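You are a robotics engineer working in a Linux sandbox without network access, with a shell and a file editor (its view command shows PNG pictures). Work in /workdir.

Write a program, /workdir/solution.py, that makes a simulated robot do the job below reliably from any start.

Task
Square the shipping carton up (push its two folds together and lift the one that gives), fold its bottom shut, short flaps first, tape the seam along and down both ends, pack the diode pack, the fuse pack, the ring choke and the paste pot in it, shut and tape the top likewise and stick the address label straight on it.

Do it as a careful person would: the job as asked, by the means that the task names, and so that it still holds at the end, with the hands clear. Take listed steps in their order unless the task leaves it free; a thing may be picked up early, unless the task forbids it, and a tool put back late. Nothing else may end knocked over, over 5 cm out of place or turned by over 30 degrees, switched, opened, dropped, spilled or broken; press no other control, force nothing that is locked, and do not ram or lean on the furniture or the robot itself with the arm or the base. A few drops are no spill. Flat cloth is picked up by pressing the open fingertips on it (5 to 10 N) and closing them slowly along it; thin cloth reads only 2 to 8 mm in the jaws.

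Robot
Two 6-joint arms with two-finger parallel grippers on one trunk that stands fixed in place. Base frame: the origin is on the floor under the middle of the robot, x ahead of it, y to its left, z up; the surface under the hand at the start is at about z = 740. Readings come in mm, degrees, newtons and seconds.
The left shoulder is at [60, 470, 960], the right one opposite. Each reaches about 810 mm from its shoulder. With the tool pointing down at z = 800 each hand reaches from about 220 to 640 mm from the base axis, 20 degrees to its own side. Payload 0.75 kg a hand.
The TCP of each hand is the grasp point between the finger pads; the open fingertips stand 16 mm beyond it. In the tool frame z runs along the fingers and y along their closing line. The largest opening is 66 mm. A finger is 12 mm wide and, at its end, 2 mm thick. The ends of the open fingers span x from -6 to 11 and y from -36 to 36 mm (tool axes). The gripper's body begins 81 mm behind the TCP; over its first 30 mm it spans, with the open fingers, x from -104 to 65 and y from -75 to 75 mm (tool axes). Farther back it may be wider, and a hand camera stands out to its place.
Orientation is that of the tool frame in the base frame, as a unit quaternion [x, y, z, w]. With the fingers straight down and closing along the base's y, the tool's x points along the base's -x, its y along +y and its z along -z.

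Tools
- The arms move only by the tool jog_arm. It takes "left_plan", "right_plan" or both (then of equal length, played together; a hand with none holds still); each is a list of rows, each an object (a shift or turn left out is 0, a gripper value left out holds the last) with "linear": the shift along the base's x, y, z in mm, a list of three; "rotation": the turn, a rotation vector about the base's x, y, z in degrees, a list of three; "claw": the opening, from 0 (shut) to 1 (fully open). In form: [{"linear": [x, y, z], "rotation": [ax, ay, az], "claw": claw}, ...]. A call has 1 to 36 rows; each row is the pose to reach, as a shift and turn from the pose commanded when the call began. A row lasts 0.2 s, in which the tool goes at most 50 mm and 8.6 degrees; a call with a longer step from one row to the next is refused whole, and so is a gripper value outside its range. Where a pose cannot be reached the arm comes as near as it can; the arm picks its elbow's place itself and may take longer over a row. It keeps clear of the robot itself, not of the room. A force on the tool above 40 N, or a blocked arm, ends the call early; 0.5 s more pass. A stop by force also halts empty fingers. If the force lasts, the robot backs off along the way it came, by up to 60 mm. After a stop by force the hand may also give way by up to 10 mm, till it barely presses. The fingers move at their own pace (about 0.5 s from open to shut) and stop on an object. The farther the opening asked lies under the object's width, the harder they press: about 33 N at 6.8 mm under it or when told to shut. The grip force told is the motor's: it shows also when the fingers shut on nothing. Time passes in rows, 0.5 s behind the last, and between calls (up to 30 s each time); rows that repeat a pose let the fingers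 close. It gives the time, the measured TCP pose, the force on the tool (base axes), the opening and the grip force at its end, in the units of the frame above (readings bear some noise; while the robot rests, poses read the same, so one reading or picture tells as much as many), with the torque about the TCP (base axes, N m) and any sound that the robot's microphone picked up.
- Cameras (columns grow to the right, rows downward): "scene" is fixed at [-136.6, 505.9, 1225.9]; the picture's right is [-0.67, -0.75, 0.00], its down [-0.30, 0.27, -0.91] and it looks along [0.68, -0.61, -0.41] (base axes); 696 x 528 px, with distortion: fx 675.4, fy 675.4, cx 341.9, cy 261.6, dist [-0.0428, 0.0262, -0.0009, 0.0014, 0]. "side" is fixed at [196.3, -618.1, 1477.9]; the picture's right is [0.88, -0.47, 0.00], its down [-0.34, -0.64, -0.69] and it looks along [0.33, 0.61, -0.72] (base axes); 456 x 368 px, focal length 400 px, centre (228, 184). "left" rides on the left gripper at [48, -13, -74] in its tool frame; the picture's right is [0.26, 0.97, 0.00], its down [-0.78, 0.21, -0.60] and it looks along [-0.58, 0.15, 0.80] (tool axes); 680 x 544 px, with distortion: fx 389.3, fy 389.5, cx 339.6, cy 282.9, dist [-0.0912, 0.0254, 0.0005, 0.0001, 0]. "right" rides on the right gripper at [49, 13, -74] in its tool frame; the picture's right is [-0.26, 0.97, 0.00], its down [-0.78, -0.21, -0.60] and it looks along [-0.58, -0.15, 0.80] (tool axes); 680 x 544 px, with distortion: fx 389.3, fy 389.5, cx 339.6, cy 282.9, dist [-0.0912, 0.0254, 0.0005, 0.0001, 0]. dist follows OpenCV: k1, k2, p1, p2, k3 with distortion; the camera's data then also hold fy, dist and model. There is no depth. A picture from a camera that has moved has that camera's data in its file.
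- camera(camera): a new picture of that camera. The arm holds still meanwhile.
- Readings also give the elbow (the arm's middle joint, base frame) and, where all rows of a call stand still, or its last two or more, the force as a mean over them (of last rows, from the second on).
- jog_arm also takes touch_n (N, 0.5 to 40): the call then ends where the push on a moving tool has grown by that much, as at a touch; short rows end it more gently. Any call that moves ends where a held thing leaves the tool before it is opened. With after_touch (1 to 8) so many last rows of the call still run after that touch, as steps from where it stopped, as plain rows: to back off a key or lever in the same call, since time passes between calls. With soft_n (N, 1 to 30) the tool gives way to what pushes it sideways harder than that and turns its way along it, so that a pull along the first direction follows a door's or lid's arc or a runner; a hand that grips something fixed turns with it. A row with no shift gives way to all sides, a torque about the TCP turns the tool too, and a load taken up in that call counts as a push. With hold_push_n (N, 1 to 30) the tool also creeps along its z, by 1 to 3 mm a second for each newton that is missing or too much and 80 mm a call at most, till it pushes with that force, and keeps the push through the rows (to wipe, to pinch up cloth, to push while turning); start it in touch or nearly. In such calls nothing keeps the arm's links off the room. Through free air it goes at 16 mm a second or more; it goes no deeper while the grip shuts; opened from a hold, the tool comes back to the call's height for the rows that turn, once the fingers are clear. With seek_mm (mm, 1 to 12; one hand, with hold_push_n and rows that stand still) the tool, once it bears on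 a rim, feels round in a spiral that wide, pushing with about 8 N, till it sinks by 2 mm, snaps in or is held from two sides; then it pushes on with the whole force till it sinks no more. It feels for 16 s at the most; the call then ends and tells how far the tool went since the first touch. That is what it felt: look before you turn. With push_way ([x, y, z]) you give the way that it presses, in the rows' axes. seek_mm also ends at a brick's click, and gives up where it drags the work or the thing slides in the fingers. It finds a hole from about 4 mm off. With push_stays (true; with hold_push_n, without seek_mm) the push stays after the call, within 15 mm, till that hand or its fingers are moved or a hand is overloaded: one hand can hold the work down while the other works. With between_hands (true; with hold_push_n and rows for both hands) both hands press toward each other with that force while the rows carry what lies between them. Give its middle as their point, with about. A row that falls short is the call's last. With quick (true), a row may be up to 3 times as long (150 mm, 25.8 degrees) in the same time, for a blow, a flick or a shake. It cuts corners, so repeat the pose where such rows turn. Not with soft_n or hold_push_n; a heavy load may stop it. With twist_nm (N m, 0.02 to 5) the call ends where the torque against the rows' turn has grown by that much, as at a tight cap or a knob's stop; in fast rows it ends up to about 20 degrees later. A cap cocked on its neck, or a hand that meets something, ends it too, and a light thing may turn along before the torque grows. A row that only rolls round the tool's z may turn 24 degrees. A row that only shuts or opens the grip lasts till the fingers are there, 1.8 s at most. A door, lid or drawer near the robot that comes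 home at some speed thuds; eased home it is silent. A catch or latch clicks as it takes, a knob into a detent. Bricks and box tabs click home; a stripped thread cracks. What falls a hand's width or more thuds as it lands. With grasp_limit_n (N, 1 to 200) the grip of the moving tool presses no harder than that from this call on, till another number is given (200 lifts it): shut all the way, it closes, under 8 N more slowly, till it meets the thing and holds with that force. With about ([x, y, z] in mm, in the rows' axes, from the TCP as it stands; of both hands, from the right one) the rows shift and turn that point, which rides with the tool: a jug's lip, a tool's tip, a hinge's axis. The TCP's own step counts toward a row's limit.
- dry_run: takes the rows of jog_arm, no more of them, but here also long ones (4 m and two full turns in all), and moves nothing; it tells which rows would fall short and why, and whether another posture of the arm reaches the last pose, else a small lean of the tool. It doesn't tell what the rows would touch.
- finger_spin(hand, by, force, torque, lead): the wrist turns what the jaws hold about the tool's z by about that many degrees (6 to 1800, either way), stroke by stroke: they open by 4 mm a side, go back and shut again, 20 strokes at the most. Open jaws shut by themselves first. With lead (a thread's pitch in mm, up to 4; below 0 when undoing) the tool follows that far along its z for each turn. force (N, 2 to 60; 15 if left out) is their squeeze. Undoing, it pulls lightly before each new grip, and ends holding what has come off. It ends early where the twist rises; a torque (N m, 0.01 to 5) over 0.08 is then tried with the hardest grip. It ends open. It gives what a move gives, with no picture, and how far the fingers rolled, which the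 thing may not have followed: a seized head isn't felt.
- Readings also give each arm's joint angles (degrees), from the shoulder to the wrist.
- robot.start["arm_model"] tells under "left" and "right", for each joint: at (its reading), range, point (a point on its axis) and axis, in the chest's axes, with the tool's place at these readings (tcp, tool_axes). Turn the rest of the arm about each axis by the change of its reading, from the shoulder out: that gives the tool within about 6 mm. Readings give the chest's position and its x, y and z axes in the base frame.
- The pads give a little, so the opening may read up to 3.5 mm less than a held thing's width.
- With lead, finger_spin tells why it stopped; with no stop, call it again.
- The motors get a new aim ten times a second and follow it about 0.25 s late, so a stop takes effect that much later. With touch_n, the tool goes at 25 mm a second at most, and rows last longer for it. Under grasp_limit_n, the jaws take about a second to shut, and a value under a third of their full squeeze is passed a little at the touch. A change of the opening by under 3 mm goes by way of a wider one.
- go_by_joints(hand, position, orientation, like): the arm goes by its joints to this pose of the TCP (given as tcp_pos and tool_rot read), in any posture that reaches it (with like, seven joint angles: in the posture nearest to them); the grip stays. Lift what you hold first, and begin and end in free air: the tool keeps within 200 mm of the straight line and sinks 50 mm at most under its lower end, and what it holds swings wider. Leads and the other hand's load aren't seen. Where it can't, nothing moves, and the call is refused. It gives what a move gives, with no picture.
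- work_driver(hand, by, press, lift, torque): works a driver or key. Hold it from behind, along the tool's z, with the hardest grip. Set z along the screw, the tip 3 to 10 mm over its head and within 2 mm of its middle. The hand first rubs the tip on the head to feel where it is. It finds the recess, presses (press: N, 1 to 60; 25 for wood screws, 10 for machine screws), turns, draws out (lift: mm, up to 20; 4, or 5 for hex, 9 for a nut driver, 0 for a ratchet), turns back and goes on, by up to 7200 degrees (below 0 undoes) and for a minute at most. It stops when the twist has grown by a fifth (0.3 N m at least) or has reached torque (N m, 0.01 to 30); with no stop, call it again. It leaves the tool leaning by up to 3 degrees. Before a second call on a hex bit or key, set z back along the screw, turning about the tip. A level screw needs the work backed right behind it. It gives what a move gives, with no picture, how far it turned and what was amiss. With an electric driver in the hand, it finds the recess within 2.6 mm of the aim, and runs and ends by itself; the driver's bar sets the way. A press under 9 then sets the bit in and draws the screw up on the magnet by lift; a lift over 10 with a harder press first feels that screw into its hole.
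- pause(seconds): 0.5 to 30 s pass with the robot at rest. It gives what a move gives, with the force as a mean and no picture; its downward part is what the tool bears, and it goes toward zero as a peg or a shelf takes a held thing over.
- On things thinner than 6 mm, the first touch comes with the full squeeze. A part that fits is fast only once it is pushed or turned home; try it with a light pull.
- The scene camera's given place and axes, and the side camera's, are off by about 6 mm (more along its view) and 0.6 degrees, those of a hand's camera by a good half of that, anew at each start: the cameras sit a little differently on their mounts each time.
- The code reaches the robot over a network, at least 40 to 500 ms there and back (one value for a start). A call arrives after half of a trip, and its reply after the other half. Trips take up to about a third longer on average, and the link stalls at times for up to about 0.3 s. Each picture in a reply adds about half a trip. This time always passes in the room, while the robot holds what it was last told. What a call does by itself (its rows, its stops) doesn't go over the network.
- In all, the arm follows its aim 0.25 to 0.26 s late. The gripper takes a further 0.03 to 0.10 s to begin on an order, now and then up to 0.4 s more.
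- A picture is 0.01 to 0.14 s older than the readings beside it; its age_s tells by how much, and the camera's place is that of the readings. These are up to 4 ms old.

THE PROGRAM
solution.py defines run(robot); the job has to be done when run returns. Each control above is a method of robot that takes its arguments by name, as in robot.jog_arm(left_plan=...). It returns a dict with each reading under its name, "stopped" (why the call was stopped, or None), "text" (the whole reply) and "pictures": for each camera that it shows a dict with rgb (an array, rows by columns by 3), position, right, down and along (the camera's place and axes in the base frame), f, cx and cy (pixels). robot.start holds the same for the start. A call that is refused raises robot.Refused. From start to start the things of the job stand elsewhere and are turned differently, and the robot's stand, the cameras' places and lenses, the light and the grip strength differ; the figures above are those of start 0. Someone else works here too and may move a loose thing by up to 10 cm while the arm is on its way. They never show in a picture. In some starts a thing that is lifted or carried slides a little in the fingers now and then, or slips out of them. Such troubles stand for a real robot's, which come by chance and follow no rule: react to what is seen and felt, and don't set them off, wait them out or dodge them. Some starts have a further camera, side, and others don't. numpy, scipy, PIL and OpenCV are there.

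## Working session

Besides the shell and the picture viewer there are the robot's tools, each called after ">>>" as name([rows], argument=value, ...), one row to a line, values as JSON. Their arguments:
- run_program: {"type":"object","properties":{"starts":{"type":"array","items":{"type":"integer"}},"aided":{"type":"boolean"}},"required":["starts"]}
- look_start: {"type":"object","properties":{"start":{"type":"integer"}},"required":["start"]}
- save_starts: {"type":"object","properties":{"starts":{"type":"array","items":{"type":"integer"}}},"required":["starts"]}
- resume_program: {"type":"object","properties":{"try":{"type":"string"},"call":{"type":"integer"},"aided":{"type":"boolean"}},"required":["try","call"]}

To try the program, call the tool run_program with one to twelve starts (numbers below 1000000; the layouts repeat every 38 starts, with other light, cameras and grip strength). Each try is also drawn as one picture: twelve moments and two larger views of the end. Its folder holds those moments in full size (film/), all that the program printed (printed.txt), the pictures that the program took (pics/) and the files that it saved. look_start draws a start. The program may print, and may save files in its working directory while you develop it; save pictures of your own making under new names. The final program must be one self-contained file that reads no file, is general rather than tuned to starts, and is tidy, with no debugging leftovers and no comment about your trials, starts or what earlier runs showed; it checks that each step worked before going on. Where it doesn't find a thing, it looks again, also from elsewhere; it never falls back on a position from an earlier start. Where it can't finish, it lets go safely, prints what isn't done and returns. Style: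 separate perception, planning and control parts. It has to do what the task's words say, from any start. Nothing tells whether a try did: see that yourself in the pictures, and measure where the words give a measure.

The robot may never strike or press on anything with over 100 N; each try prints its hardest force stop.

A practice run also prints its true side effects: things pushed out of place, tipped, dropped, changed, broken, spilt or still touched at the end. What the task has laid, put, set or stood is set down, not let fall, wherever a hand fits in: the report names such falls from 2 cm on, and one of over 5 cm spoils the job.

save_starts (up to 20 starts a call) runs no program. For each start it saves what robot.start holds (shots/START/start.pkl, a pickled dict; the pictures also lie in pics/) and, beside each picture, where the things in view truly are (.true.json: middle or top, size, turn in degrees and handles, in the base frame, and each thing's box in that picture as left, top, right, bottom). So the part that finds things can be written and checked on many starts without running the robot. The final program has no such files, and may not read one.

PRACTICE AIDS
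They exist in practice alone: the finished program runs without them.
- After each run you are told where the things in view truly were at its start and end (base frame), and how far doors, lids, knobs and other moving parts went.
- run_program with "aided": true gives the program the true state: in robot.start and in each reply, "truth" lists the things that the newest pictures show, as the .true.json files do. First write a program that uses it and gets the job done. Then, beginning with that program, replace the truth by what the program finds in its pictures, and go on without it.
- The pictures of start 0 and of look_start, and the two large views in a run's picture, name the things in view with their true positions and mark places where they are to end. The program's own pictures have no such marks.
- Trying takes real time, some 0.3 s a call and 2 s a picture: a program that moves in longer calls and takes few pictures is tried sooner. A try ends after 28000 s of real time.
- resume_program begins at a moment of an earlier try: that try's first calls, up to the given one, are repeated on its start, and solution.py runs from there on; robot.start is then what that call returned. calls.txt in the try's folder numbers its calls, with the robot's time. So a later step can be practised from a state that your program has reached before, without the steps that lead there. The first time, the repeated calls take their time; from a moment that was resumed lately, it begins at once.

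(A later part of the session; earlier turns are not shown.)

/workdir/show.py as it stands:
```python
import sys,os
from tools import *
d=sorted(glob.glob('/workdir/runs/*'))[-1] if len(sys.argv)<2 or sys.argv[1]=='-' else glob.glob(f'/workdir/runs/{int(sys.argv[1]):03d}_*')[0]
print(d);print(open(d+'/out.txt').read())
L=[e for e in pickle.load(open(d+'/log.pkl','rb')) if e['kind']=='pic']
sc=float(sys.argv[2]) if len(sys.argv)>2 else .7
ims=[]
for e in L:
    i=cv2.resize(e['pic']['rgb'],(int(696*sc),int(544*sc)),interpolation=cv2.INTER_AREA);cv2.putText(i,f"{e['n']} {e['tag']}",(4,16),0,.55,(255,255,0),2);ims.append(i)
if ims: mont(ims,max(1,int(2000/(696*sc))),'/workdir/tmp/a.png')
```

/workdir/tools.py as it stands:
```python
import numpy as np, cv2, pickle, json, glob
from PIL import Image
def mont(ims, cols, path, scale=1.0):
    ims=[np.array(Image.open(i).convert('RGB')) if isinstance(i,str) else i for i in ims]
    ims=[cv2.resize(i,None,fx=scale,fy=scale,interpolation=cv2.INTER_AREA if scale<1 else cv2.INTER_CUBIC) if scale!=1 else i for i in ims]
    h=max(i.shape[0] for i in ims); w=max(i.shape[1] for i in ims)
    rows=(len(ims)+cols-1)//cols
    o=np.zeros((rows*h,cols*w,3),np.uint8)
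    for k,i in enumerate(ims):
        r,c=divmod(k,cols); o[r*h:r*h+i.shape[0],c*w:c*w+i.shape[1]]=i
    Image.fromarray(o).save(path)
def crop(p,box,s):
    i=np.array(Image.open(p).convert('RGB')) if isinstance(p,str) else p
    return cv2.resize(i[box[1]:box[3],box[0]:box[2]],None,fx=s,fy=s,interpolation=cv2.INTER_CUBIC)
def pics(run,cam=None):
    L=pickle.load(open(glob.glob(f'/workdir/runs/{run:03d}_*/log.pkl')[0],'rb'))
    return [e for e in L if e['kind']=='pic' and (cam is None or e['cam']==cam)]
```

>>> run_program(starts=[0])

```text
start 0: the program ran to its end; ended at 12 s after 11 calls; force stops 0; side effects: none; picture: runs/008_start0/film.png
truly, at the start (base frame, mm): shipping carton middle [476.0, -103.0, 742.0], turned -80.0 degrees; diode pack middle [593.0, 246.0, 759.0], turned -83.0 degrees; shipping carton inside top [437.0, -110.0, 813.0], turned -80.0 degrees; fuse pack middle [604.0, 150.0, 760.0], turned -83.0 degrees; ring choke middle [517.0, 240.0, 756.0], turned -83.0 degrees; paste pot middle [528.0, 146.0, 760.0], turned -83.0 degrees; address label middle [344.0, 214.0, 815.0], turned -93.0 degrees; label feeder middle [370.0, 213.0, 777.0], turned -93.0 degrees; shipping carton left bottom flap middle [395.0, -87.0, 748.0], turned to 0.0 degrees (shut 90.0, open 0.0); shipping carton front bottom flap middle [396.0, -117.0, 742.0], turned to 0.0 degrees (shut 90.0, open 0.0); shipping carton left wall middle [471.0, -74.0, 748.0], turned to 2.0 degrees (shut 90.0, open 0.0); shipping carton back bottom flap middle [419.0, -255.0, 751.0], turned to 0.0 degrees (shut 90.0, open 0.0); goods tray middle [560.0, 200.0, 746.0], turned -83.0 degrees; shipping carton left top flap middle [548.0, -61.0, 748.0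], turned to 0.0 degrees (shut 90.0, open 0.0); shipping carton right bottom flap middle [428.0, -284.0, 744.0], turned to -0.0 degrees (shut 90.0, open 0.0); shipping carton back wall middle [499.0, -241.0, 751.0], turned to 178.0 degrees (shut 90.0, open 0.0)
truly, at the end (base frame, mm): shipping carton middle [477.0, -104.0, 742.0], turned -81.0 degrees; diode pack middle [593.0, 246.0, 759.0], turned -83.0 degrees; shipping carton inside top [438.0, -110.0, 813.0], turned -81.0 degrees; fuse pack middle [604.0, 150.0, 760.0], turned -83.0 degrees; ring choke middle [517.0, 240.0, 756.0], turned -83.0 degrees; paste pot middle [528.0, 146.0, 760.0], turned -83.0 degrees; address label middle [344.0, 214.0, 815.0], turned -93.0 degrees; shipping carton left wall middle [472.0, -74.0, 748.0], turned to 2.0 degrees (shut 90.0, open 0.0); shipping carton right bottom flap middle [427.0, -284.0, 744.0], turned to -0.0 degrees (shut 90.0, open 0.0); shipping carton left bottom flap middle [396.0, -86.0, 748.0], turned to 0.0 degrees (shut 90.0, open 0.0); shipping carton back wall middle [499.0, -242.0, 751.0], turned to 178.0 degrees (shut 90.0, open 0.0); shipping carton back bottom flap middle [419.0, -254.0, 751.0], turned to 0.0 degrees (shut 90.0, open 0.0); red tape gun middle [466.0, -466.0, 769.0], turned 15.0 degrees; shipping carton front bottom flap middle [397.0, -116.0, 742.0], turned to 0.0 degrees (shut 90.0, open 0.0); shipping carton left top flap middle [549.0, -62.0, 748.0], turned to 0.0 degrees (shut 90.0, open 0.0); shipping carton back top flap middle [579.0, -229.0, 751.0], turned to 0.0 degrees (shut 90.0, open 0.0)
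truly, parts that move: shipping carton left bottom flap turns from 90 (shut) to 0 (open) degrees: 0 at the start, 0 to 0 on the way, 0 at the end; shipping carton front bottom flap turns from 90 (shut) to 0 (open) degrees: 0 at the start, 0 to 0 on the way, 0 at the end; shipping carton left wall turns from 90 (shut) to 0 (open) degrees: 2 at the start, 2 to 2 on the way, 2 at the end; shipping carton back bottom flap turns from 90 (shut) to 0 (open) degrees: 0 at the start, 0 to 0 on the way, 0 at the end; shipping carton left top flap turns from 90 (shut) to 0 (open) degrees: 0 at the start, 0 to 0 on the way, 0 at the end; shipping carton right bottom flap turns from 90 (shut) to 0 (open) degrees: -0 at the start, -0 to -0 on the way, -0 at the end; shipping carton back wall turns from 90 (shut) to 0 (open) degrees: 178 at the start, 178 to 178 on the way, 178 at the end; shipping carton back top flap turns from 90 (shut) to 0 (open) degrees: 0 at the start, 0 to 0 on the way, 0 at the end
```

```bash
cd /workdir; python3 show.py - 1; python3 -c "
from tools import *
P=pics(8)
mont([crop(e['pic']['rgb'],(170,90,510,360),2.5) for e in P]+[crop(pics(7)[0]['pic']['rgb'],(170,120,510,390),2.5),crop(pics(6)[0]['pic']['rgb'],(170,120,510,390),2.5)],2,'tmp/a.png',.8)"
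```

```text
/workdir/runs/008_start0
6 settle 3 [array([2.1, 0.5]), array([1.1, 0.5])]
6 above | l p[352.5 -21.2 774.6] e[ 0.8 -1.4  1.4] F[ 0.2  0.3 -5.6] M[-0.2, -0.09, -0.18] gap65.9 | r p[ 409.9 -349.2  774.2] e[0.1 0.5 1. ] F[ 1.7  0.4 -5.4] M[0.06, 0.17, 0.08] gap66.2
```

View /workdir/tmp/a.png

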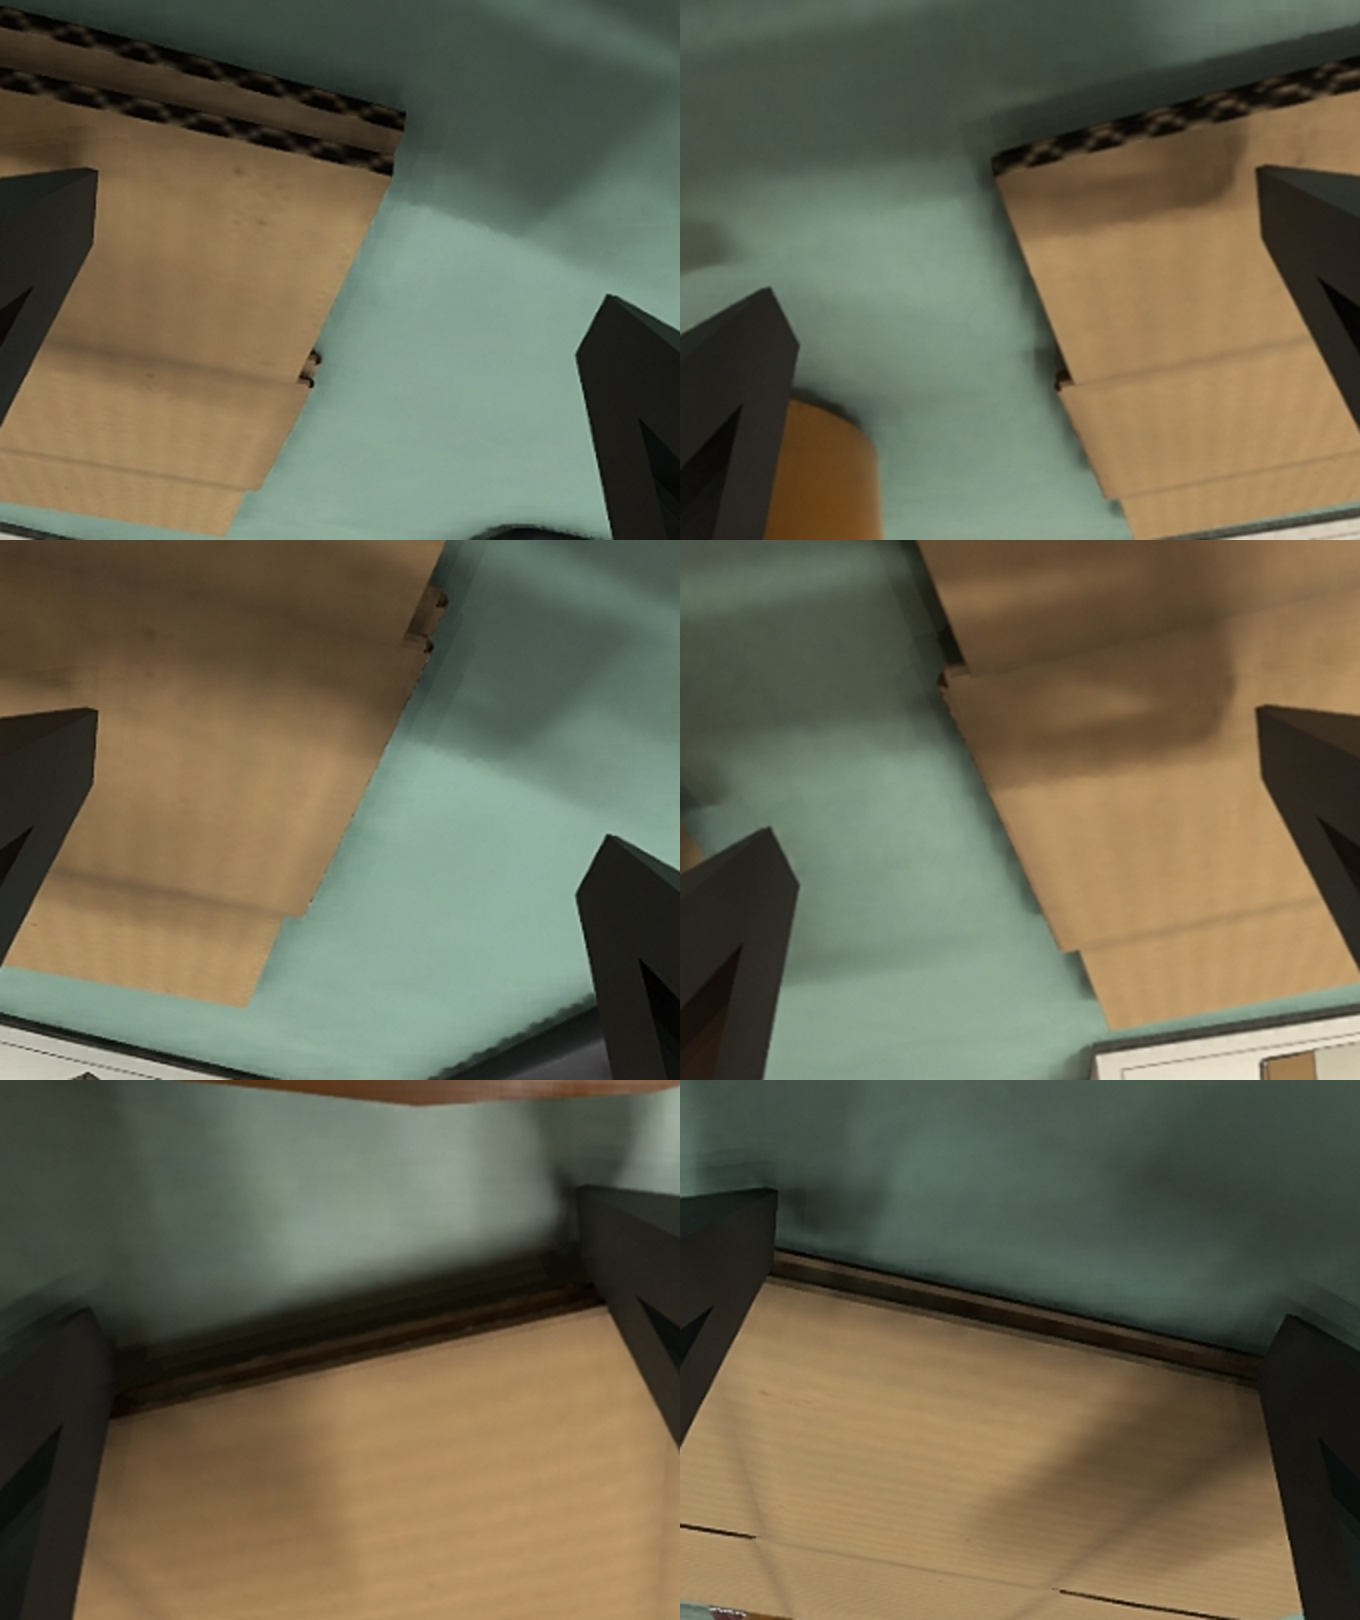

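```bash
cd /workdir; ls; cat src/rig1.py; cat solution.py
```

```text
ba1.py
ba2.py
ba3.py
ba4.py
g1.py
g2.py
g3.py
g4.py
g5.py
g6.py
pics
runs
shots
show.py
solution.py
src
start0
tmp
tools.py
from cam0 import *
import sys
HANDS=('left','right')
SAG=np.array([0,.13,.12,.7,.3,0]);LAG=np.array([.12,.7,.42,.15,.2,.1])
def grav(h,q):
    T,P,A=chain(h,q)
    pts=[(P[1]+P[2])/2,(P[2]+P[3])/2,P[3]+T[:3,2]*70];t=np.zeros(6)
    for p,mm,n in zip(pts,(.8,.9,.8),(2,3,6)):
        t[:n]+=np.einsum('ij,ij->i',A[:n],np.cross(p-P[:n],[0,0,-9.81e-3*mm]))
    return t
def lerp(A,B,s): return pose(rv(s*rotvec(B[:3,:3]@A[:3,:3].T))@A[:3,:3],A[:3,3]+s*(B[:3,3]-A[:3,3]))
def dist(A,B): return np.linalg.norm(A[:3,3]-B[:3,3]),np.linalg.norm(rotvec(A[:3,:3].T@B[:3,:3]))
def sh(T,d): return pose(T[:3,:3],T[:3,3]+np.asarray(d,float))
def tip(R,p,o=(2.7,0,16)): return pose(R,np.asarray(p,float)-R@np.asarray(o,float))
class Arm:
    def __init__(s,h,rep,cal):
        s.h=h;s.off,s.cam=cal;s.update(rep);s.slack=np.zeros(6);s.qd=s.q.copy();s.cmd=fk(h,s.q-SAG*grav(h,s.q));s.claw=None
    def update(s,rep):
        h=s.h;q=np.delete(np.array(rep[h+'_joint angles']),2)
        T=pose(Rot.from_quat(rep[h+'_tool_rot']).as_matrix(),rep[h+'_tcp_pos'])
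        s.q=q;s.gap=rep[h+'_finger_gap'];s.F=np.array(rep[h+'_ft_force']);s.M=np.array(rep[h+'_moment']);s.grip=rep[h+'_grip_force']
    @property
    def T(s): return fk(s.h,s.q+s.off)
    @property
    def goal(s): return fk(s.h,s.qd+s.off)
    def ik(s,T,near=None):
        q=ik(s.h,T,(s.qd if near is None else near)+s.off)
        if q is None: raise RuntimeError(f'no ik {s.h} {T[:3,3]} {T[:3,2]}')
        return q-s.off
    def aim(s,q,slack): return fk(s.h,q-SAG*grav(s.h,q)+LAG*slack)
    def observe(s,g): s.cmd=lerp(s.cmd,s.aim(s.q,s.slack),g)
class Rig:
    def __init__(s,robot,cal,state=None):
        s.r=robot;s.last=robot.start;s.cal=cal;s.log=[];s.n=0
        s.a={h:Arm(h,robot.start,cal[h]) for h in HANDS}
        if state:
            S=pickle.load(open(state[0],'rb'));s.n=state[1];s.a=S[state[1]]
        s.L,s.R=s.a['left'],s.a['right'];s.states={};s.out=open('out.txt','w')
    def say(s,*a): print(s.n,*a,file=s.out,flush=True)
    def took(s,rep):
        s.n+=1
        if 't' in rep:
            s.last=rep
            for a in s.a.values(): a.update(rep)
        s.states[s.n]=pickle.loads(pickle.dumps(s.a))
    def play(s,qs,claw={},**kw):
        n=max(map(len,qs.values()));rows={}
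        for h,p in qs.items():
            a=s.a[h];q0=a.qd;sl=a.slack;rows[h]=[]
            for q in p+[p[-1]]*(n-len(p)):
                sl=np.clip(sl+(q-q0)/.12,-1,1);q0=q;rows[h].append((q,sl,a.aim(q,sl)))
        for k in range(0,n,36):
            plans={}
            for h,rw in rows.items():
                a=s.a[h];c=a.cmd
                plans[h+'_plan']=[dict(linear=(t[:3,3]-c[:3,3]).tolist(),rotation=rotvec(t[:3,:3]@c[:3,:3].T).tolist(),**({'claw':claw[h]} if h in claw else {})) for _,_,t in rw[k:k+36]]
                a.qd,a.slack,a.cmd=rw[k:k+36][-1]
            rep=s.r.jog_arm(**plans,**kw);s.took(rep)
            extra=[l for l in rep['text'].split('\n') if not l.startswith(('t:','left_','right_','chest','left joints','right joints'))]
            if extra: s.say('!!',extra)
            if rep['stopped'] or 'out of reach' in rep['text']:
                for h in rows: a=s.a[h];a.qd=a.q.copy();a.slack=a.slack*0;a.observe(1)
                s.states[s.n]=pickle.loads(pickle.dumps(s.a))
                return False
        return True
    def path(s,step=25,turn=6,hold=0,claw={},opts={},**tg):
        tg={h:(t if isinstance(t,list) else [t]) for h,t in tg.items()};m=max(map(len,tg.values()))
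        tg={h:[s.a[h].goal]+t+[t[-1]]*(m-len(t)) for h,t in tg.items()};qs={h:[s.a[h].qd] for h in tg}
        for k in range(m):
            n=max(max(int(np.ceil(d/step)),int(np.ceil(r/turn)),1) for d,r in(dist(t[k],t[k+1]) for t in tg.values()))
            for h,t in tg.items():
                for i in range(1,n+1): qs[h].append(s.a[h].ik(lerp(t[k],t[k+1],i/n),qs[h][-1]))
        return s.play({h:q[1:]+[q[-1]]*hold for h,q in qs.items()},claw,**opts)
    def jmove(s,hold=0,claw={},step=32,**tg):
        qs={}
        for h,T in tg.items():
            a=s.a[h];q0=a.qd;q1=a.ik(T) if T.ndim==2 else T
            for n in range(1,100):
                p=[q0+(q1-q0)*k/n for k in range(n+1)];P=[fk(h,q) for q in p]
                if all(dist(x,y)[0]<step and dist(x,y)[1]<6.5 for x,y in zip(P,P[1:])) and np.abs(q1-q0).max()/n<10: break
            qs[h]=p[1:]+[p[-1]]*hold
        ok=s.play(qs,claw)
        for h in tg: s.a[h].observe(.4)
        return ok
    def settle(s,*hs,tol=1.5,n=4):
        for k in range(n):
            bad=[h for h in hs if dist(s.a[h].T,s.a[h].goal)[0]>tol or dist(s.a[h].T,s.a[h].goal)[1]>.8]
            if not bad: break
            qs={}
            for h in bad:
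                a=s.a[h];a.observe(1);qs[h]=[a.qd]*2;a.qd=a.q.copy()
            s.play(qs)
        s.say('settle',k,[np.round(dist(s.a[h].T,s.a[h].goal),1) for h in hs])
    def rep(s,tag,*hs):
        s.say(tag,*[f'| {h[0]} p{s.a[h].T[:3,3]} e{(s.a[h].T-s.a[h].goal)[:3,3]} F{s.a[h].F} M{s.a[h].M.round(2).tolist()} gap{s.a[h].gap}' for h in hs or HANDS])
    def pic(s,c,tag=''):
        r=s.r.camera(camera=c);s.took(r)
        T=s.a[c].T@s.a[c].cam if c in HANDS else s.cal[c]
        s.log.append(dict(kind='pic',cam=c,pic=r['pictures'][c],truth=r.get('truth'),T=T,n=s.n,tag=tag,tools={h:s.a[h].T for h in HANDS}))
        if r.get('truth'):
            s.truth={t['name'].replace('shipping carton','c'):t for t in r['truth']}
            s.say('pic',c,tag,' '.join(f"{''.join(w[0] for w in k.split()[1:])}={t['now']}" for k,t in sorted(s.truth.items()) if 'now' in t),*[f"{k}{t['centre']} y{t['yaw']} t{t['tilt']}" for k,t in s.truth.items() if k in('c','red tape gun')])
        return View(r['pictures'][c],T)
    def save(s):
        pickle.dump(s.log,open('log.pkl','wb'));pickle.dump(s.states,open('states.pkl','wb'))
def session(fn,state=None):
    import glob,traceback
    def run(robot):
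        g=Rig(robot,pickle.load(open('/workdir/tmp/cal0.pkl','rb')),state and(glob.glob(f'/workdir/runs/{state[0]:03d}_*/states.pkl')[0],state[1]))
        try: fn(g)
        except Exception: g.say(traceback.format_exc())
        g.save()
    return run
import sys; sys.path.insert(0,'/workdir/src')
from rig1 import *
def job(g):
    C=pose(Rz(-80),[478,-99,742]);u,w,z=C[:3,:3].T
    sn=lambda a:np.sin(np.radians(a));cs=lambda a:np.cos(np.radians(a))
    P=lambda a,b,c:app(C,[a,b,c])
    R=framex(w*sn(30)-z*cs(30),-z)
    g.jmove(left=tip(R,P(-100,-105,150)),right=tip(R,P(235,-105,150)))
    g.path(left=tip(R,P(-100,-105,16)),right=tip(R,P(235,-105,16)));g.settle('left','right');g.rep('above')
    g.pic('left');g.pic('right')
    g.path(left=tip(R,P(-100,-30,16)),right=tip(R,P(235,-30,16)));g.pic('left');g.pic('right')
run=session(job)
```

```bash
cd /workdir; cat src/kin.py src/cam0.py tools.py show.py; ls runs
```

```text
import numpy as np, cv2, pickle, os, time
from scipy.spatial.transform import Rotation as Rot
np.set_printoptions(precision=1,suppress=True,linewidth=170)
def unit(v):
    v=np.asarray(v,float); return v/np.linalg.norm(v)
def rv(v): return Rot.from_rotvec(np.radians(v)).as_matrix()
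def rotvec(R): return np.degrees(Rot.from_matrix(R).as_rotvec())
def frame(z,y):
    z=unit(z); y=unit(np.asarray(y,float)-np.dot(y,z)*z); return np.column_stack([np.cross(y,z),y,z])
def framex(z,x):
    z=unit(z); x=unit(np.asarray(x,float)-np.dot(x,z)*z); return np.column_stack([x,np.cross(z,x),z])
def pose(R,p):
    T=np.eye(4);T[:3,:3]=R;T[:3,3]=p;return T
def inv(T): return pose(T[:3,:3].T,-T[:3,:3].T@T[:3,3])
def app(T,p): return np.asarray(p,float)@T[:3,:3].T+T[:3,3]
def Ry(a):
    c,s=np.cos(np.radians(a)),np.sin(np.radians(a)); return np.array([[c,0,s],[0,1,0],[-s,0,c]])
def Rz(a):
    c,s=np.cos(np.radians(a)),np.sin(np.radians(a)); return np.array([[c,-s,0],[s,c,0],[0,0,1]])
def Rx(a):
    c,s=np.cos(np.radians(a)),np.sin(np.radians(a)); return np.array([[1,0,0],[0,c,-s],[0,s,c]])
SIGN={'left':-1,'right':1}
SH={'left':np.array([60,470,960.]),'right':np.array([60,-470,960.])}
LO=np.array([-175,-104,2,-175,-105,-175.]);HI=np.array([175,70,178,175,126,175.])
UP=np.array([59.55,0,300.]);FORE=300.;TOOL=199.75
def chain(h,q):
    s=SIGN[h]; R1=Rz(s*q[0]);R2=R1@Ry(q[1]);E=SH[h]+R2@UP;R3=R2@Ry(q[2]);W=E+R3[:,2]*FORE
    R4=R3@Rz(s*q[3]);R5=R4@Ry(q[4]);R6=R5@Rz(s*q[5])
    pts=np.array([SH[h],SH[h],E,W,W,W]);ax=np.array([s*R1[:,2],R1[:,1],R2[:,1],s*R3[:,2],R4[:,1],s*R5[:,2]])
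    return pose(R6,W+R6[:,2]*TOOL),pts,ax
def fk(h,q): return chain(h,q)[0]
def jac(h,q):
    T,P,A=chain(h,q); return np.vstack([np.cross(A,T[:3,3]-P).T/1000,A.T])
def ik_all(h,T):
    s=SIGN[h];W=T[:3,3]-T[:3,2]*TOOL-SH[h];a=np.degrees(np.arctan2(W[1],W[0]));r=np.hypot(W[0],W[1]);d=np.hypot(r,W[2])
    L=np.linalg.norm(UP);b=np.degrees(np.arctan2(UP[0],UP[2]))
    c=(d*d-L*L-FORE**2)/(2*L*FORE)
    if abs(c)>1: return []
    e=np.arccos(c);q2=np.degrees(np.arctan2(r,W[2])-np.arctan2(FORE*np.sin(e),L+FORE*c))-b;q3=np.degrees(e)+b
    M=(Rz(a)@Ry(q2+q3)).T@T[:3,:3];out=[]
    for g in(1,-1):
        q5=g*np.degrees(np.arccos(np.clip(M[2,2],-1,1)));q4=np.degrees(np.arctan2(g*M[1,2],g*M[0,2]));q6=np.degrees(np.arctan2(g*M[2,1],-g*M[2,0]))
        out.append(np.array([s*a,q2,q3,s*q4,q5,s*q6]))
    return out
def margin(q): return min((q-LO).min(),(HI-q).min())
def ik(h,T,near):
    c=[q for q in ik_all(h,T) if margin(q)>0]
    return min(c,key=lambda q:np.abs(q-near).sum()) if c else None
def cam_pose(p): return pose(np.column_stack([p['right'],p['down'],p['along']]),p['position'])
from kin import *
class View:
    def __init__(s,p,T=None):
        s.rgb=p['rgb'];s.T=cam_pose(p) if T is None else T
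        u,_,v=np.linalg.svd(s.T[:3,:3]);s.T=pose(u@v,s.T[:3,3])
        s.K=np.array([[p['f'],0,p['cx']],[0,p.get('fy',p['f']),p['cy']],[0,0,1.]]);s.d=np.array(p.get('dist',np.zeros(5)),float)
    def proj(s,P,T=None):
        c=app(inv(s.T if T is None else T),P);z=np.maximum(c[...,2],1e-3);x=c[...,0]/z;y=c[...,1]/z;r=np.minimum(x*x+y*y,3);k1,k2,p1,p2,k3=s.d
        f=1+k1*r+k2*r*r
        return np.stack([s.K[0,0]*(x*f+2*p1*x*y+p2*(r+2*x*x))+s.K[0,2],s.K[1,1]*(y*f+p1*(r+2*y*y)+2*p2*x*y)+s.K[1,2]],-1)
    def ray(s,uv):
        n=cv2.undistortPointsIter(np.asarray(uv,float).reshape(-1,1,2),s.K,s.d,None,None,(3,30,1e-6))[:,0]
        d=np.c_[n,np.ones(len(n))]@s.T[:3,:3].T
        return (d/np.linalg.norm(d,axis=1)[:,None]).reshape(np.shape(uv)[:-1]+(3,))
    def hit(s,uv,z):
        d=s.ray(uv);o=s.T[:3,3];return o+d*((z-o[2])/d[...,2])[...,None]
    def rect(s,F,x0,x1,y0,y1,res,img=None):
        X,Y=np.meshgrid(np.arange(x0,x1,res),np.arange(y0,y1,res));uv=s.proj(app(F,np.stack([X,Y,0*X],-1))).astype(np.float32)
        return cv2.remap(s.rgb if img is None else img,uv[...,0],uv[...,1],cv2.INTER_CUBIC)
def tri(vs,uvs):
    A=np.zeros((3,3));b=np.zeros(3)
    for v,u in zip(vs,uvs):
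        d=v.ray(u);M=np.eye(3)-np.outer(d,d);A+=M;b+=M@v.T[:3,3]
    return np.linalg.solve(A,b)
import numpy as np, cv2, pickle, json, glob
from PIL import Image
def mont(ims, cols, path, scale=1.0):
    ims=[np.array(Image.open(i).convert('RGB')) if isinstance(i,str) else i for i in ims]
    ims=[cv2.resize(i,None,fx=scale,fy=scale,interpolation=cv2.INTER_AREA if scale<1 else cv2.INTER_CUBIC) if scale!=1 else i for i in ims]
    h=max(i.shape[0] for i in ims); w=max(i.shape[1] for i in ims)
    rows=(len(ims)+cols-1)//cols
    o=np.zeros((rows*h,cols*w,3),np.uint8)
    for k,i in enumerate(ims):
        r,c=divmod(k,cols); o[r*h:r*h+i.shape[0],c*w:c*w+i.shape[1]]=i
    Image.fromarray(o).save(path)
def crop(p,box,s):
    i=np.array(Image.open(p).convert('RGB')) if isinstance(p,str) else p
    return cv2.resize(i[box[1]:box[3],box[0]:box[2]],None,fx=s,fy=s,interpolation=cv2.INTER_CUBIC)
def pics(run,cam=None):
    L=pickle.load(open(glob.glob(f'/workdir/runs/{run:03d}_*/log.pkl')[0],'rb'))
    return [e for e in L if e['kind']=='pic' and (cam is None or e['cam']==cam)]
import sys,os
from tools import *
d=sorted(glob.glob('/workdir/runs/*'))[-1] if len(sys.argv)<2 or sys.argv[1]=='-' else glob.glob(f'/workdir/runs/{int(sys.argv[1]):03d}_*')[0]
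print(d);print(open(d+'/out.txt').read())
L=[e for e in pickle.load(open(d+'/log.pkl','rb')) if e['kind']=='pic']
sc=float(sys.argv[2]) if len(sys.argv)>2 else .7
ims=[]
for e in L:
    i=cv2.resize(e['pic']['rgb'],(int(696*sc),int(544*sc)),interpolation=cv2.INTER_AREA);cv2.putText(i,f"{e['n']} {e['tag']}",(4,16),0,.55,(255,255,0),2);ims.append(i)
if ims: mont(ims,max(1,int(2000/(696*sc))),'/workdir/tmp/a.png')
003_start0
004_start0
005_start0
006_start0
007_start0
008_start0
```

View /workdir/start0/pics/000_scene.png

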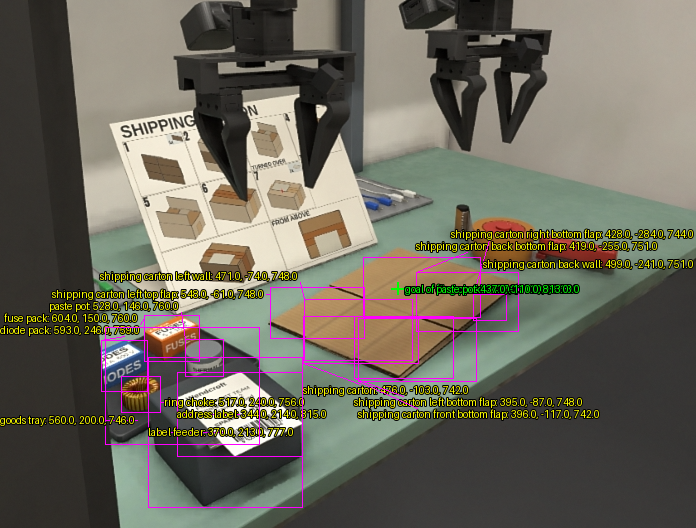

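View /workdir/start0/pics/000_side.png

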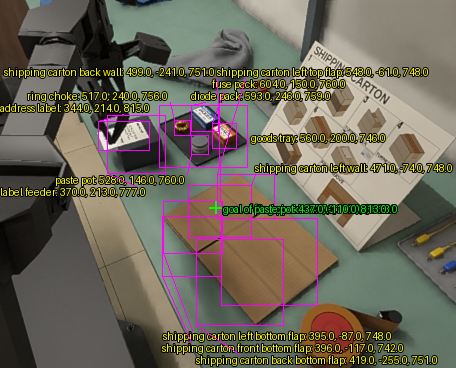

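```bash
cd /workdir; ls shots/0 shots/0/pics; python3 -c "
import json
for t in json.load(open('shots/0/pics/000_side.true.json')) if isinstance(json.load(open('shots/0/pics/000_side.true.json')),list) else json.load(open('shots/0/pics/000_side.true.json')).get('things'): print(t)
"; ls tmp; cat runs/007_start0/out.txt; ls runs/007_start0
```

```text
shots/0:
pics
start.pkl

shots/0/pics:
000_left.json
000_left.png
000_left.true.json
000_right.json
000_right.png
000_right.true.json
000_scene.json
000_scene.png
000_scene.true.json
000_side.json
000_side.png
000_side.true.json
{'name': 'shipping carton', 'centre': [476.0, -103.0, 742.0], 'size': [200.0, 91.0, 4.0], 'yaw': -80.0, 'tilt': 0, 'foot_top_z': [740.0, 743.0]}
{'name': 'diode pack', 'centre': [593.0, 246.0, 759.0], 'size': [80.0, 45.0, 28.0], 'yaw': -83.0, 'tilt': 0, 'foot_top_z': [745.0, 773.0], 'box': [191, 105, 219, 131]}
{'name': 'shipping carton inside', 'top': [437.0, -110.0, 813.0], 'size': [188.0, 128.0], 'yaw': -80.0}
{'name': 'fuse pack', 'centre': [604.0, 150.0, 760.0], 'size': [60.0, 40.0, 30.0], 'yaw': -83.0, 'tilt': 0, 'foot_top_z': [745.0, 775.0], 'box': [212, 123, 236, 148]}
{'name': 'ring choke', 'centre': [517.0, 240.0, 756.0], 'size': [46.0, 46.0, 22.0], 'yaw': -83.0, 'tilt': 0, 'foot_top_z': [745.0, 767.0], 'box': [174, 120, 190, 135]}
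{'name': 'paste pot', 'centre': [528.0, 146.0, 760.0], 'size': [46.0, 46.0, 30.0], 'yaw': -83.0, 'tilt': 0, 'foot_top_z': [745.0, 775.0], 'box': [191, 135, 208, 154]}
{'name': 'address label', 'centre': [344.0, 214.0, 815.0], 'size': [76.0, 114.0, 0.0], 'yaw': -93.0, 'tilt': 0, 'foot_top_z': [814.0, 816.0], 'box': [98, 121, 149, 150]}
{'name': 'label feeder', 'centre': [370.0, 213.0, 777.0], 'size': [120.0, 118.0, 75.0], 'yaw': -93.0, 'tilt': 0, 'foot_top_z': [740.0, 815.0], 'box': [107, 115, 165, 173]}
{'name': 'shipping carton left bottom flap', 'centre': [395.0, -87.0, 748.0], 'handles': [[372.0, -113.0, 749.0]], 'moves': 'turns', 'axis': [0.17, -0.99, 0.03], 'pivot': [430.0, -81.0, 748.0], 'now': 0.0, 'shut_open': [90.0, 0.0], 'box': [163, 201, 222, 253]}
{'name': 'shipping carton front bottom flap', 'centre': [396.0, -117.0, 742.0], 'handles': [[364.0, -90.0, 742.0]], 'moves': 'turns', 'axis': [-0.17, 0.99, 0.0], 'pivot': [431.0, -111.0, 742.0], 'now': 0.0, 'shut_open': [90.0, 0.0], 'box': [162, 216, 221, 276]}
{'name': 'shipping carton left wall', 'centre': [471.0, -74.0, 748.0], 'moves': 'turns', 'axis': [-0.99, -0.17, 0.0], 'pivot': [483.0, -143.0, 749.0], 'now': 2.0, 'shut_open': [90.0, 0.0], 'box': [188, 185, 251, 237]}
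{'name': 'shipping carton back bottom flap', 'centre': [419.0, -255.0, 751.0], 'handles': [[398.0, -291.0, 751.0]], 'moves': 'turns', 'axis': [0.17, -0.99, 0.0], 'pivot': [454.0, -249.0, 751.0], 'now': 0.0, 'shut_open': [90.0, 0.0], 'box': [196, 239, 283, 325]}
{'name': 'goods tray', 'centre': [560.0, 200.0, 746.0], 'size': [210.0, 170.0, 12.0], 'yaw': -83.0, 'tilt': 0, 'foot_top_z': [740.0, 752.0], 'box': [159, 105, 247, 167]}
{'name': 'shipping carton left top flap', 'centre': [548.0, -61.0, 748.0], 'handles': [[574.0, -56.0, 748.0]], 'moves': 'turns', 'axis': [-0.17, 0.99, -0.03], 'pivot': [512.0, -67.0, 748.0], 'now': 0.0, 'shut_open': [90.0, 0.0], 'box': [217, 174, 274, 218]}
{'name': 'shipping carton right bottom flap', 'centre': [428.0, -284.0, 744.0], 'handles': [[397.0, -266.0, 743.0]], 'moves': 'turns', 'axis': [-0.17, 0.99, -0.03], 'pivot': [463.0, -278.0, 744.0], 'now': -0.0, 'shut_open': [90.0, 0.0]}
{'name': 'shipping carton back wall', 'centre': [499.0, -241.0, 751.0], 'moves': 'turns', 'axis': [-0.99, -0.17, 0.0], 'pivot': [516.0, -340.0, 749.0], 'now': 178.0, 'shut_open': [90.0, 0.0], 'box': [221, 218, 317, 305]}
a.png
b.png
ba1.pkl
ba2.pkl
cal0.pkl
2 settle 0 [array([0.9, 0.2]), array([1.3, 0.3])]
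2 above | l p[456.5  21.5 776.6] e[-0.3  0.6 -0.6] F[ 1.2 -1.7  3.6] M[0.14, 0.14, -0.12] gap65.9 | r p[ 521.8 -350.2  777.1] e[-0.4 -0.5 -1.2] F[0.7 0.3 2.7] M[-0.12, 0.22, 0.06] gap66.2
3 down | l p[457.5  21.3 760.3] e[0.6 0.5 1.1] F[-8.6  9.6  6.4] M[0.19, 0.12, -0.12] gap65.8 | r p[ 521.6 -350.5  760. ] e[-0.6 -0.8 -0.2] F[0.8 0.2 3.8] M[-0.1, 0.24, 0.08] gap66.2
4 in | l p[462.4  14.8 760.4] e[4.  2.9 2.2] F[-9.8  9.3  4.6] M[-0.14, -0.13, 0.12] gap65.9 | r p[ 518.  -338.1  758.5] e[-2.1 -0.2 -1.7] F[-8.2 -2.7  2.8] M[-0.08, 0.08, 0.06] gap66.2
5 pic right  bbf=0.0 bw=178.0 lbf=0.0 ltf=0.0 lw=2.0 rbf=-0.0 rtf=-0.0 rw=2.0 c[476.0, -103.0, 742.0] y-80.0 t0 red tape gun[466.0, -466.0, 769.0] y15.0 t0
6 in | l p[463.3  14.3 760.8] e[4.9 2.3 2.6] F[-8.6  9.9  5.5] M[-0.02, -0.16, 0.15] gap65.9 | r p[ 522.  -337.1  759.1] e[  3.8 -10.1  -1.2] F[-9.8 -6.3  2.6] M[0.08, -0.1, 0.03] gap66.2
7 pic scene  bbf=0.0 bw=178.0 lbf=0.0 ltf=0.0 lw=2.0 rbf=-0.0 rtf=-0.0 rw=2.0 c[477.0, -102.0, 742.0] y-80.0 t0 red tape gun[466.0, -466.0, 769.0] y15.0 t0
8 8 | l p[464.3  16.  759.7] e[5.9 4.1 1.5] F[-8.4  9.7  6.3] M[-0.11, -0.03, 0.07] gap65.9 | r p[ 522.3 -334.9  776.4] e[ 4.4 -9.5 -2.3] F[ 5.2 -3.6 -6.2] M[-0.08, -0.32, 0.14] gap66.2
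9 pic scene 8 bbf=0.0 bw=178.0 lbf=0.0 ltf=0.0 lw=2.0 rbf=-0.0 rtf=-0.0 rw=2.0 c[478.0, -101.0, 747.0] y-80.0 t3 red tape gun[466.0, -466.0, 769.0] y15.0 t0
10 20 | l p[464.8  15.8 760.2] e[6.4 3.8 2. ] F[-7.3  8.9  5. ] M[-0.07, 0.02, 0.0] gap65.9 | r p[ 521.5 -332.1  803.5] e[  4.6 -12.3  -2.2] F[ 1.8 -3.3 -6.2] M[-0.14, -0.34, 0.16] gap66.2
11 pic scene 20 bbf=0.0 bw=178.0 lbf=0.0 ltf=0.0 lw=2.0 rbf=-0.0 rtf=-0.0 rw=2.0 c[478.0, -100.0, 755.0] y-80.0 t8 red tape gun[466.0, -466.0, 769.0] y15.0 t0
12 45 | l p[471.6  22.3 760.1] e[13.2 10.4  1.9] F[-2.5  9.   6.9] M[-0.04, 0.21, -0.21] gap65.9 | r p[ 522.1 -317.9  854.8] e[ 10.2 -26.4   0.9] F[ 2.7 -8.7 -3. ] M[-0.19, -0.3, 0.26] gap66.2
13 pic scene 45 bbf=0.0 bw=178.0 ftf=0.0 lbf=0.0 ltf=0.0 lw=2.0 rbf=-0.0 rtf=-0.0 rw=2.0 c[480.0, -92.0, 770.0] y-80.0 t17
14 70 | l p[483.1  33.4 761.2] e[24.7 21.5  3. ] F[-1.8 13.  10.6] M[0.0, 0.48, -0.44] gap65.9 | r p[ 527.8 -296.9  890. ] e[ 24.  -51.2   5.7] F[  1.7 -17.4   2.4] M[-0.33, -0.17, 0.5] gap66.2
15 pic scene 70 bbf=0.0 bw=178.0 ftf=0.0 lbf=0.0 ltf=0.0 lw=2.0 rbf=-0.0 rtf=-0.0 rw=2.0 c[488.0, -78.0, 781.0] y-80.0 t23
16 !! ['stops so far: 1', 'stopped in row 7 (right hand): the arm was blocked (hand on something outside); the commanded pose is now the measured one']
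16 90 | l p[495.2  47.5 760.6] e[36.8 35.5  2.4] F[1.2 0.3 0.7] M[0.06, 0.11, -0.06] gap65.9 | r p[ 531.4 -285.4  892.5] e[0. 0. 0.] F[-2.6  0.1 -1. ] M[0.08, -0.25, -0.16] gap66.2
17 pic scene 90 bbf=0.0 bw=178.0 ftf=0.0 lbf=0.0 ltf=0.0 lw=2.0 rbf=-0.0 rtf=-0.0 rw=2.0 c[497.0, -67.0, 781.0] y-81.0 t23
18 !! ['stops so far: 2', 'stopped in row 23 (right hand): the arm was blocked (hand on something outside); the commanded pose is now the measured one']
18 110 | l p[528.7  85.5 762. ] e[70.2 73.6  3.7] F[ 1.4 -0.4  0.6] M[0.04, 0.0, -0.06] gap65.9 | r p[ 531.3 -254.7  884. ] e[0. 0. 0.] F[-2.7 -0.9 -0.7] M[0.05, -0.19, -0.21] gap66.2
19 pic scene 110 bw=178.0 ftf=0.0 lbf=0.0 ltf=0.0 lw=2.0 rbf=-0.0 rtf=-0.0 rw=2.0 c[521.0, -34.0, 779.0] y-87.0 t22
20 !! ['stops so far: 2']
21 pic scene free fbf=-0.0 ftf=-0.0 lbf=0.1 ltf=0.1 lw=2.0 rw=2.0 c[521.0, -42.0, 742.0] y-87.0 t0 red tape gun[466.0, -466.0, 769.0] y15.0 t0
22 pic side  fbf=-0.0 ftf=-0.0 lbf=0.1 ltf=0.1 lw=2.0 rw=2.0 c[521.0, -42.0, 742.0] y-87.0 t0 red tape gun[466.0, -466.0, 769.0] y15.0 t0
calls.txt
film
film.png
log.pkl
out.txt
pics
printed.txt
solution.py
states.pkl
```

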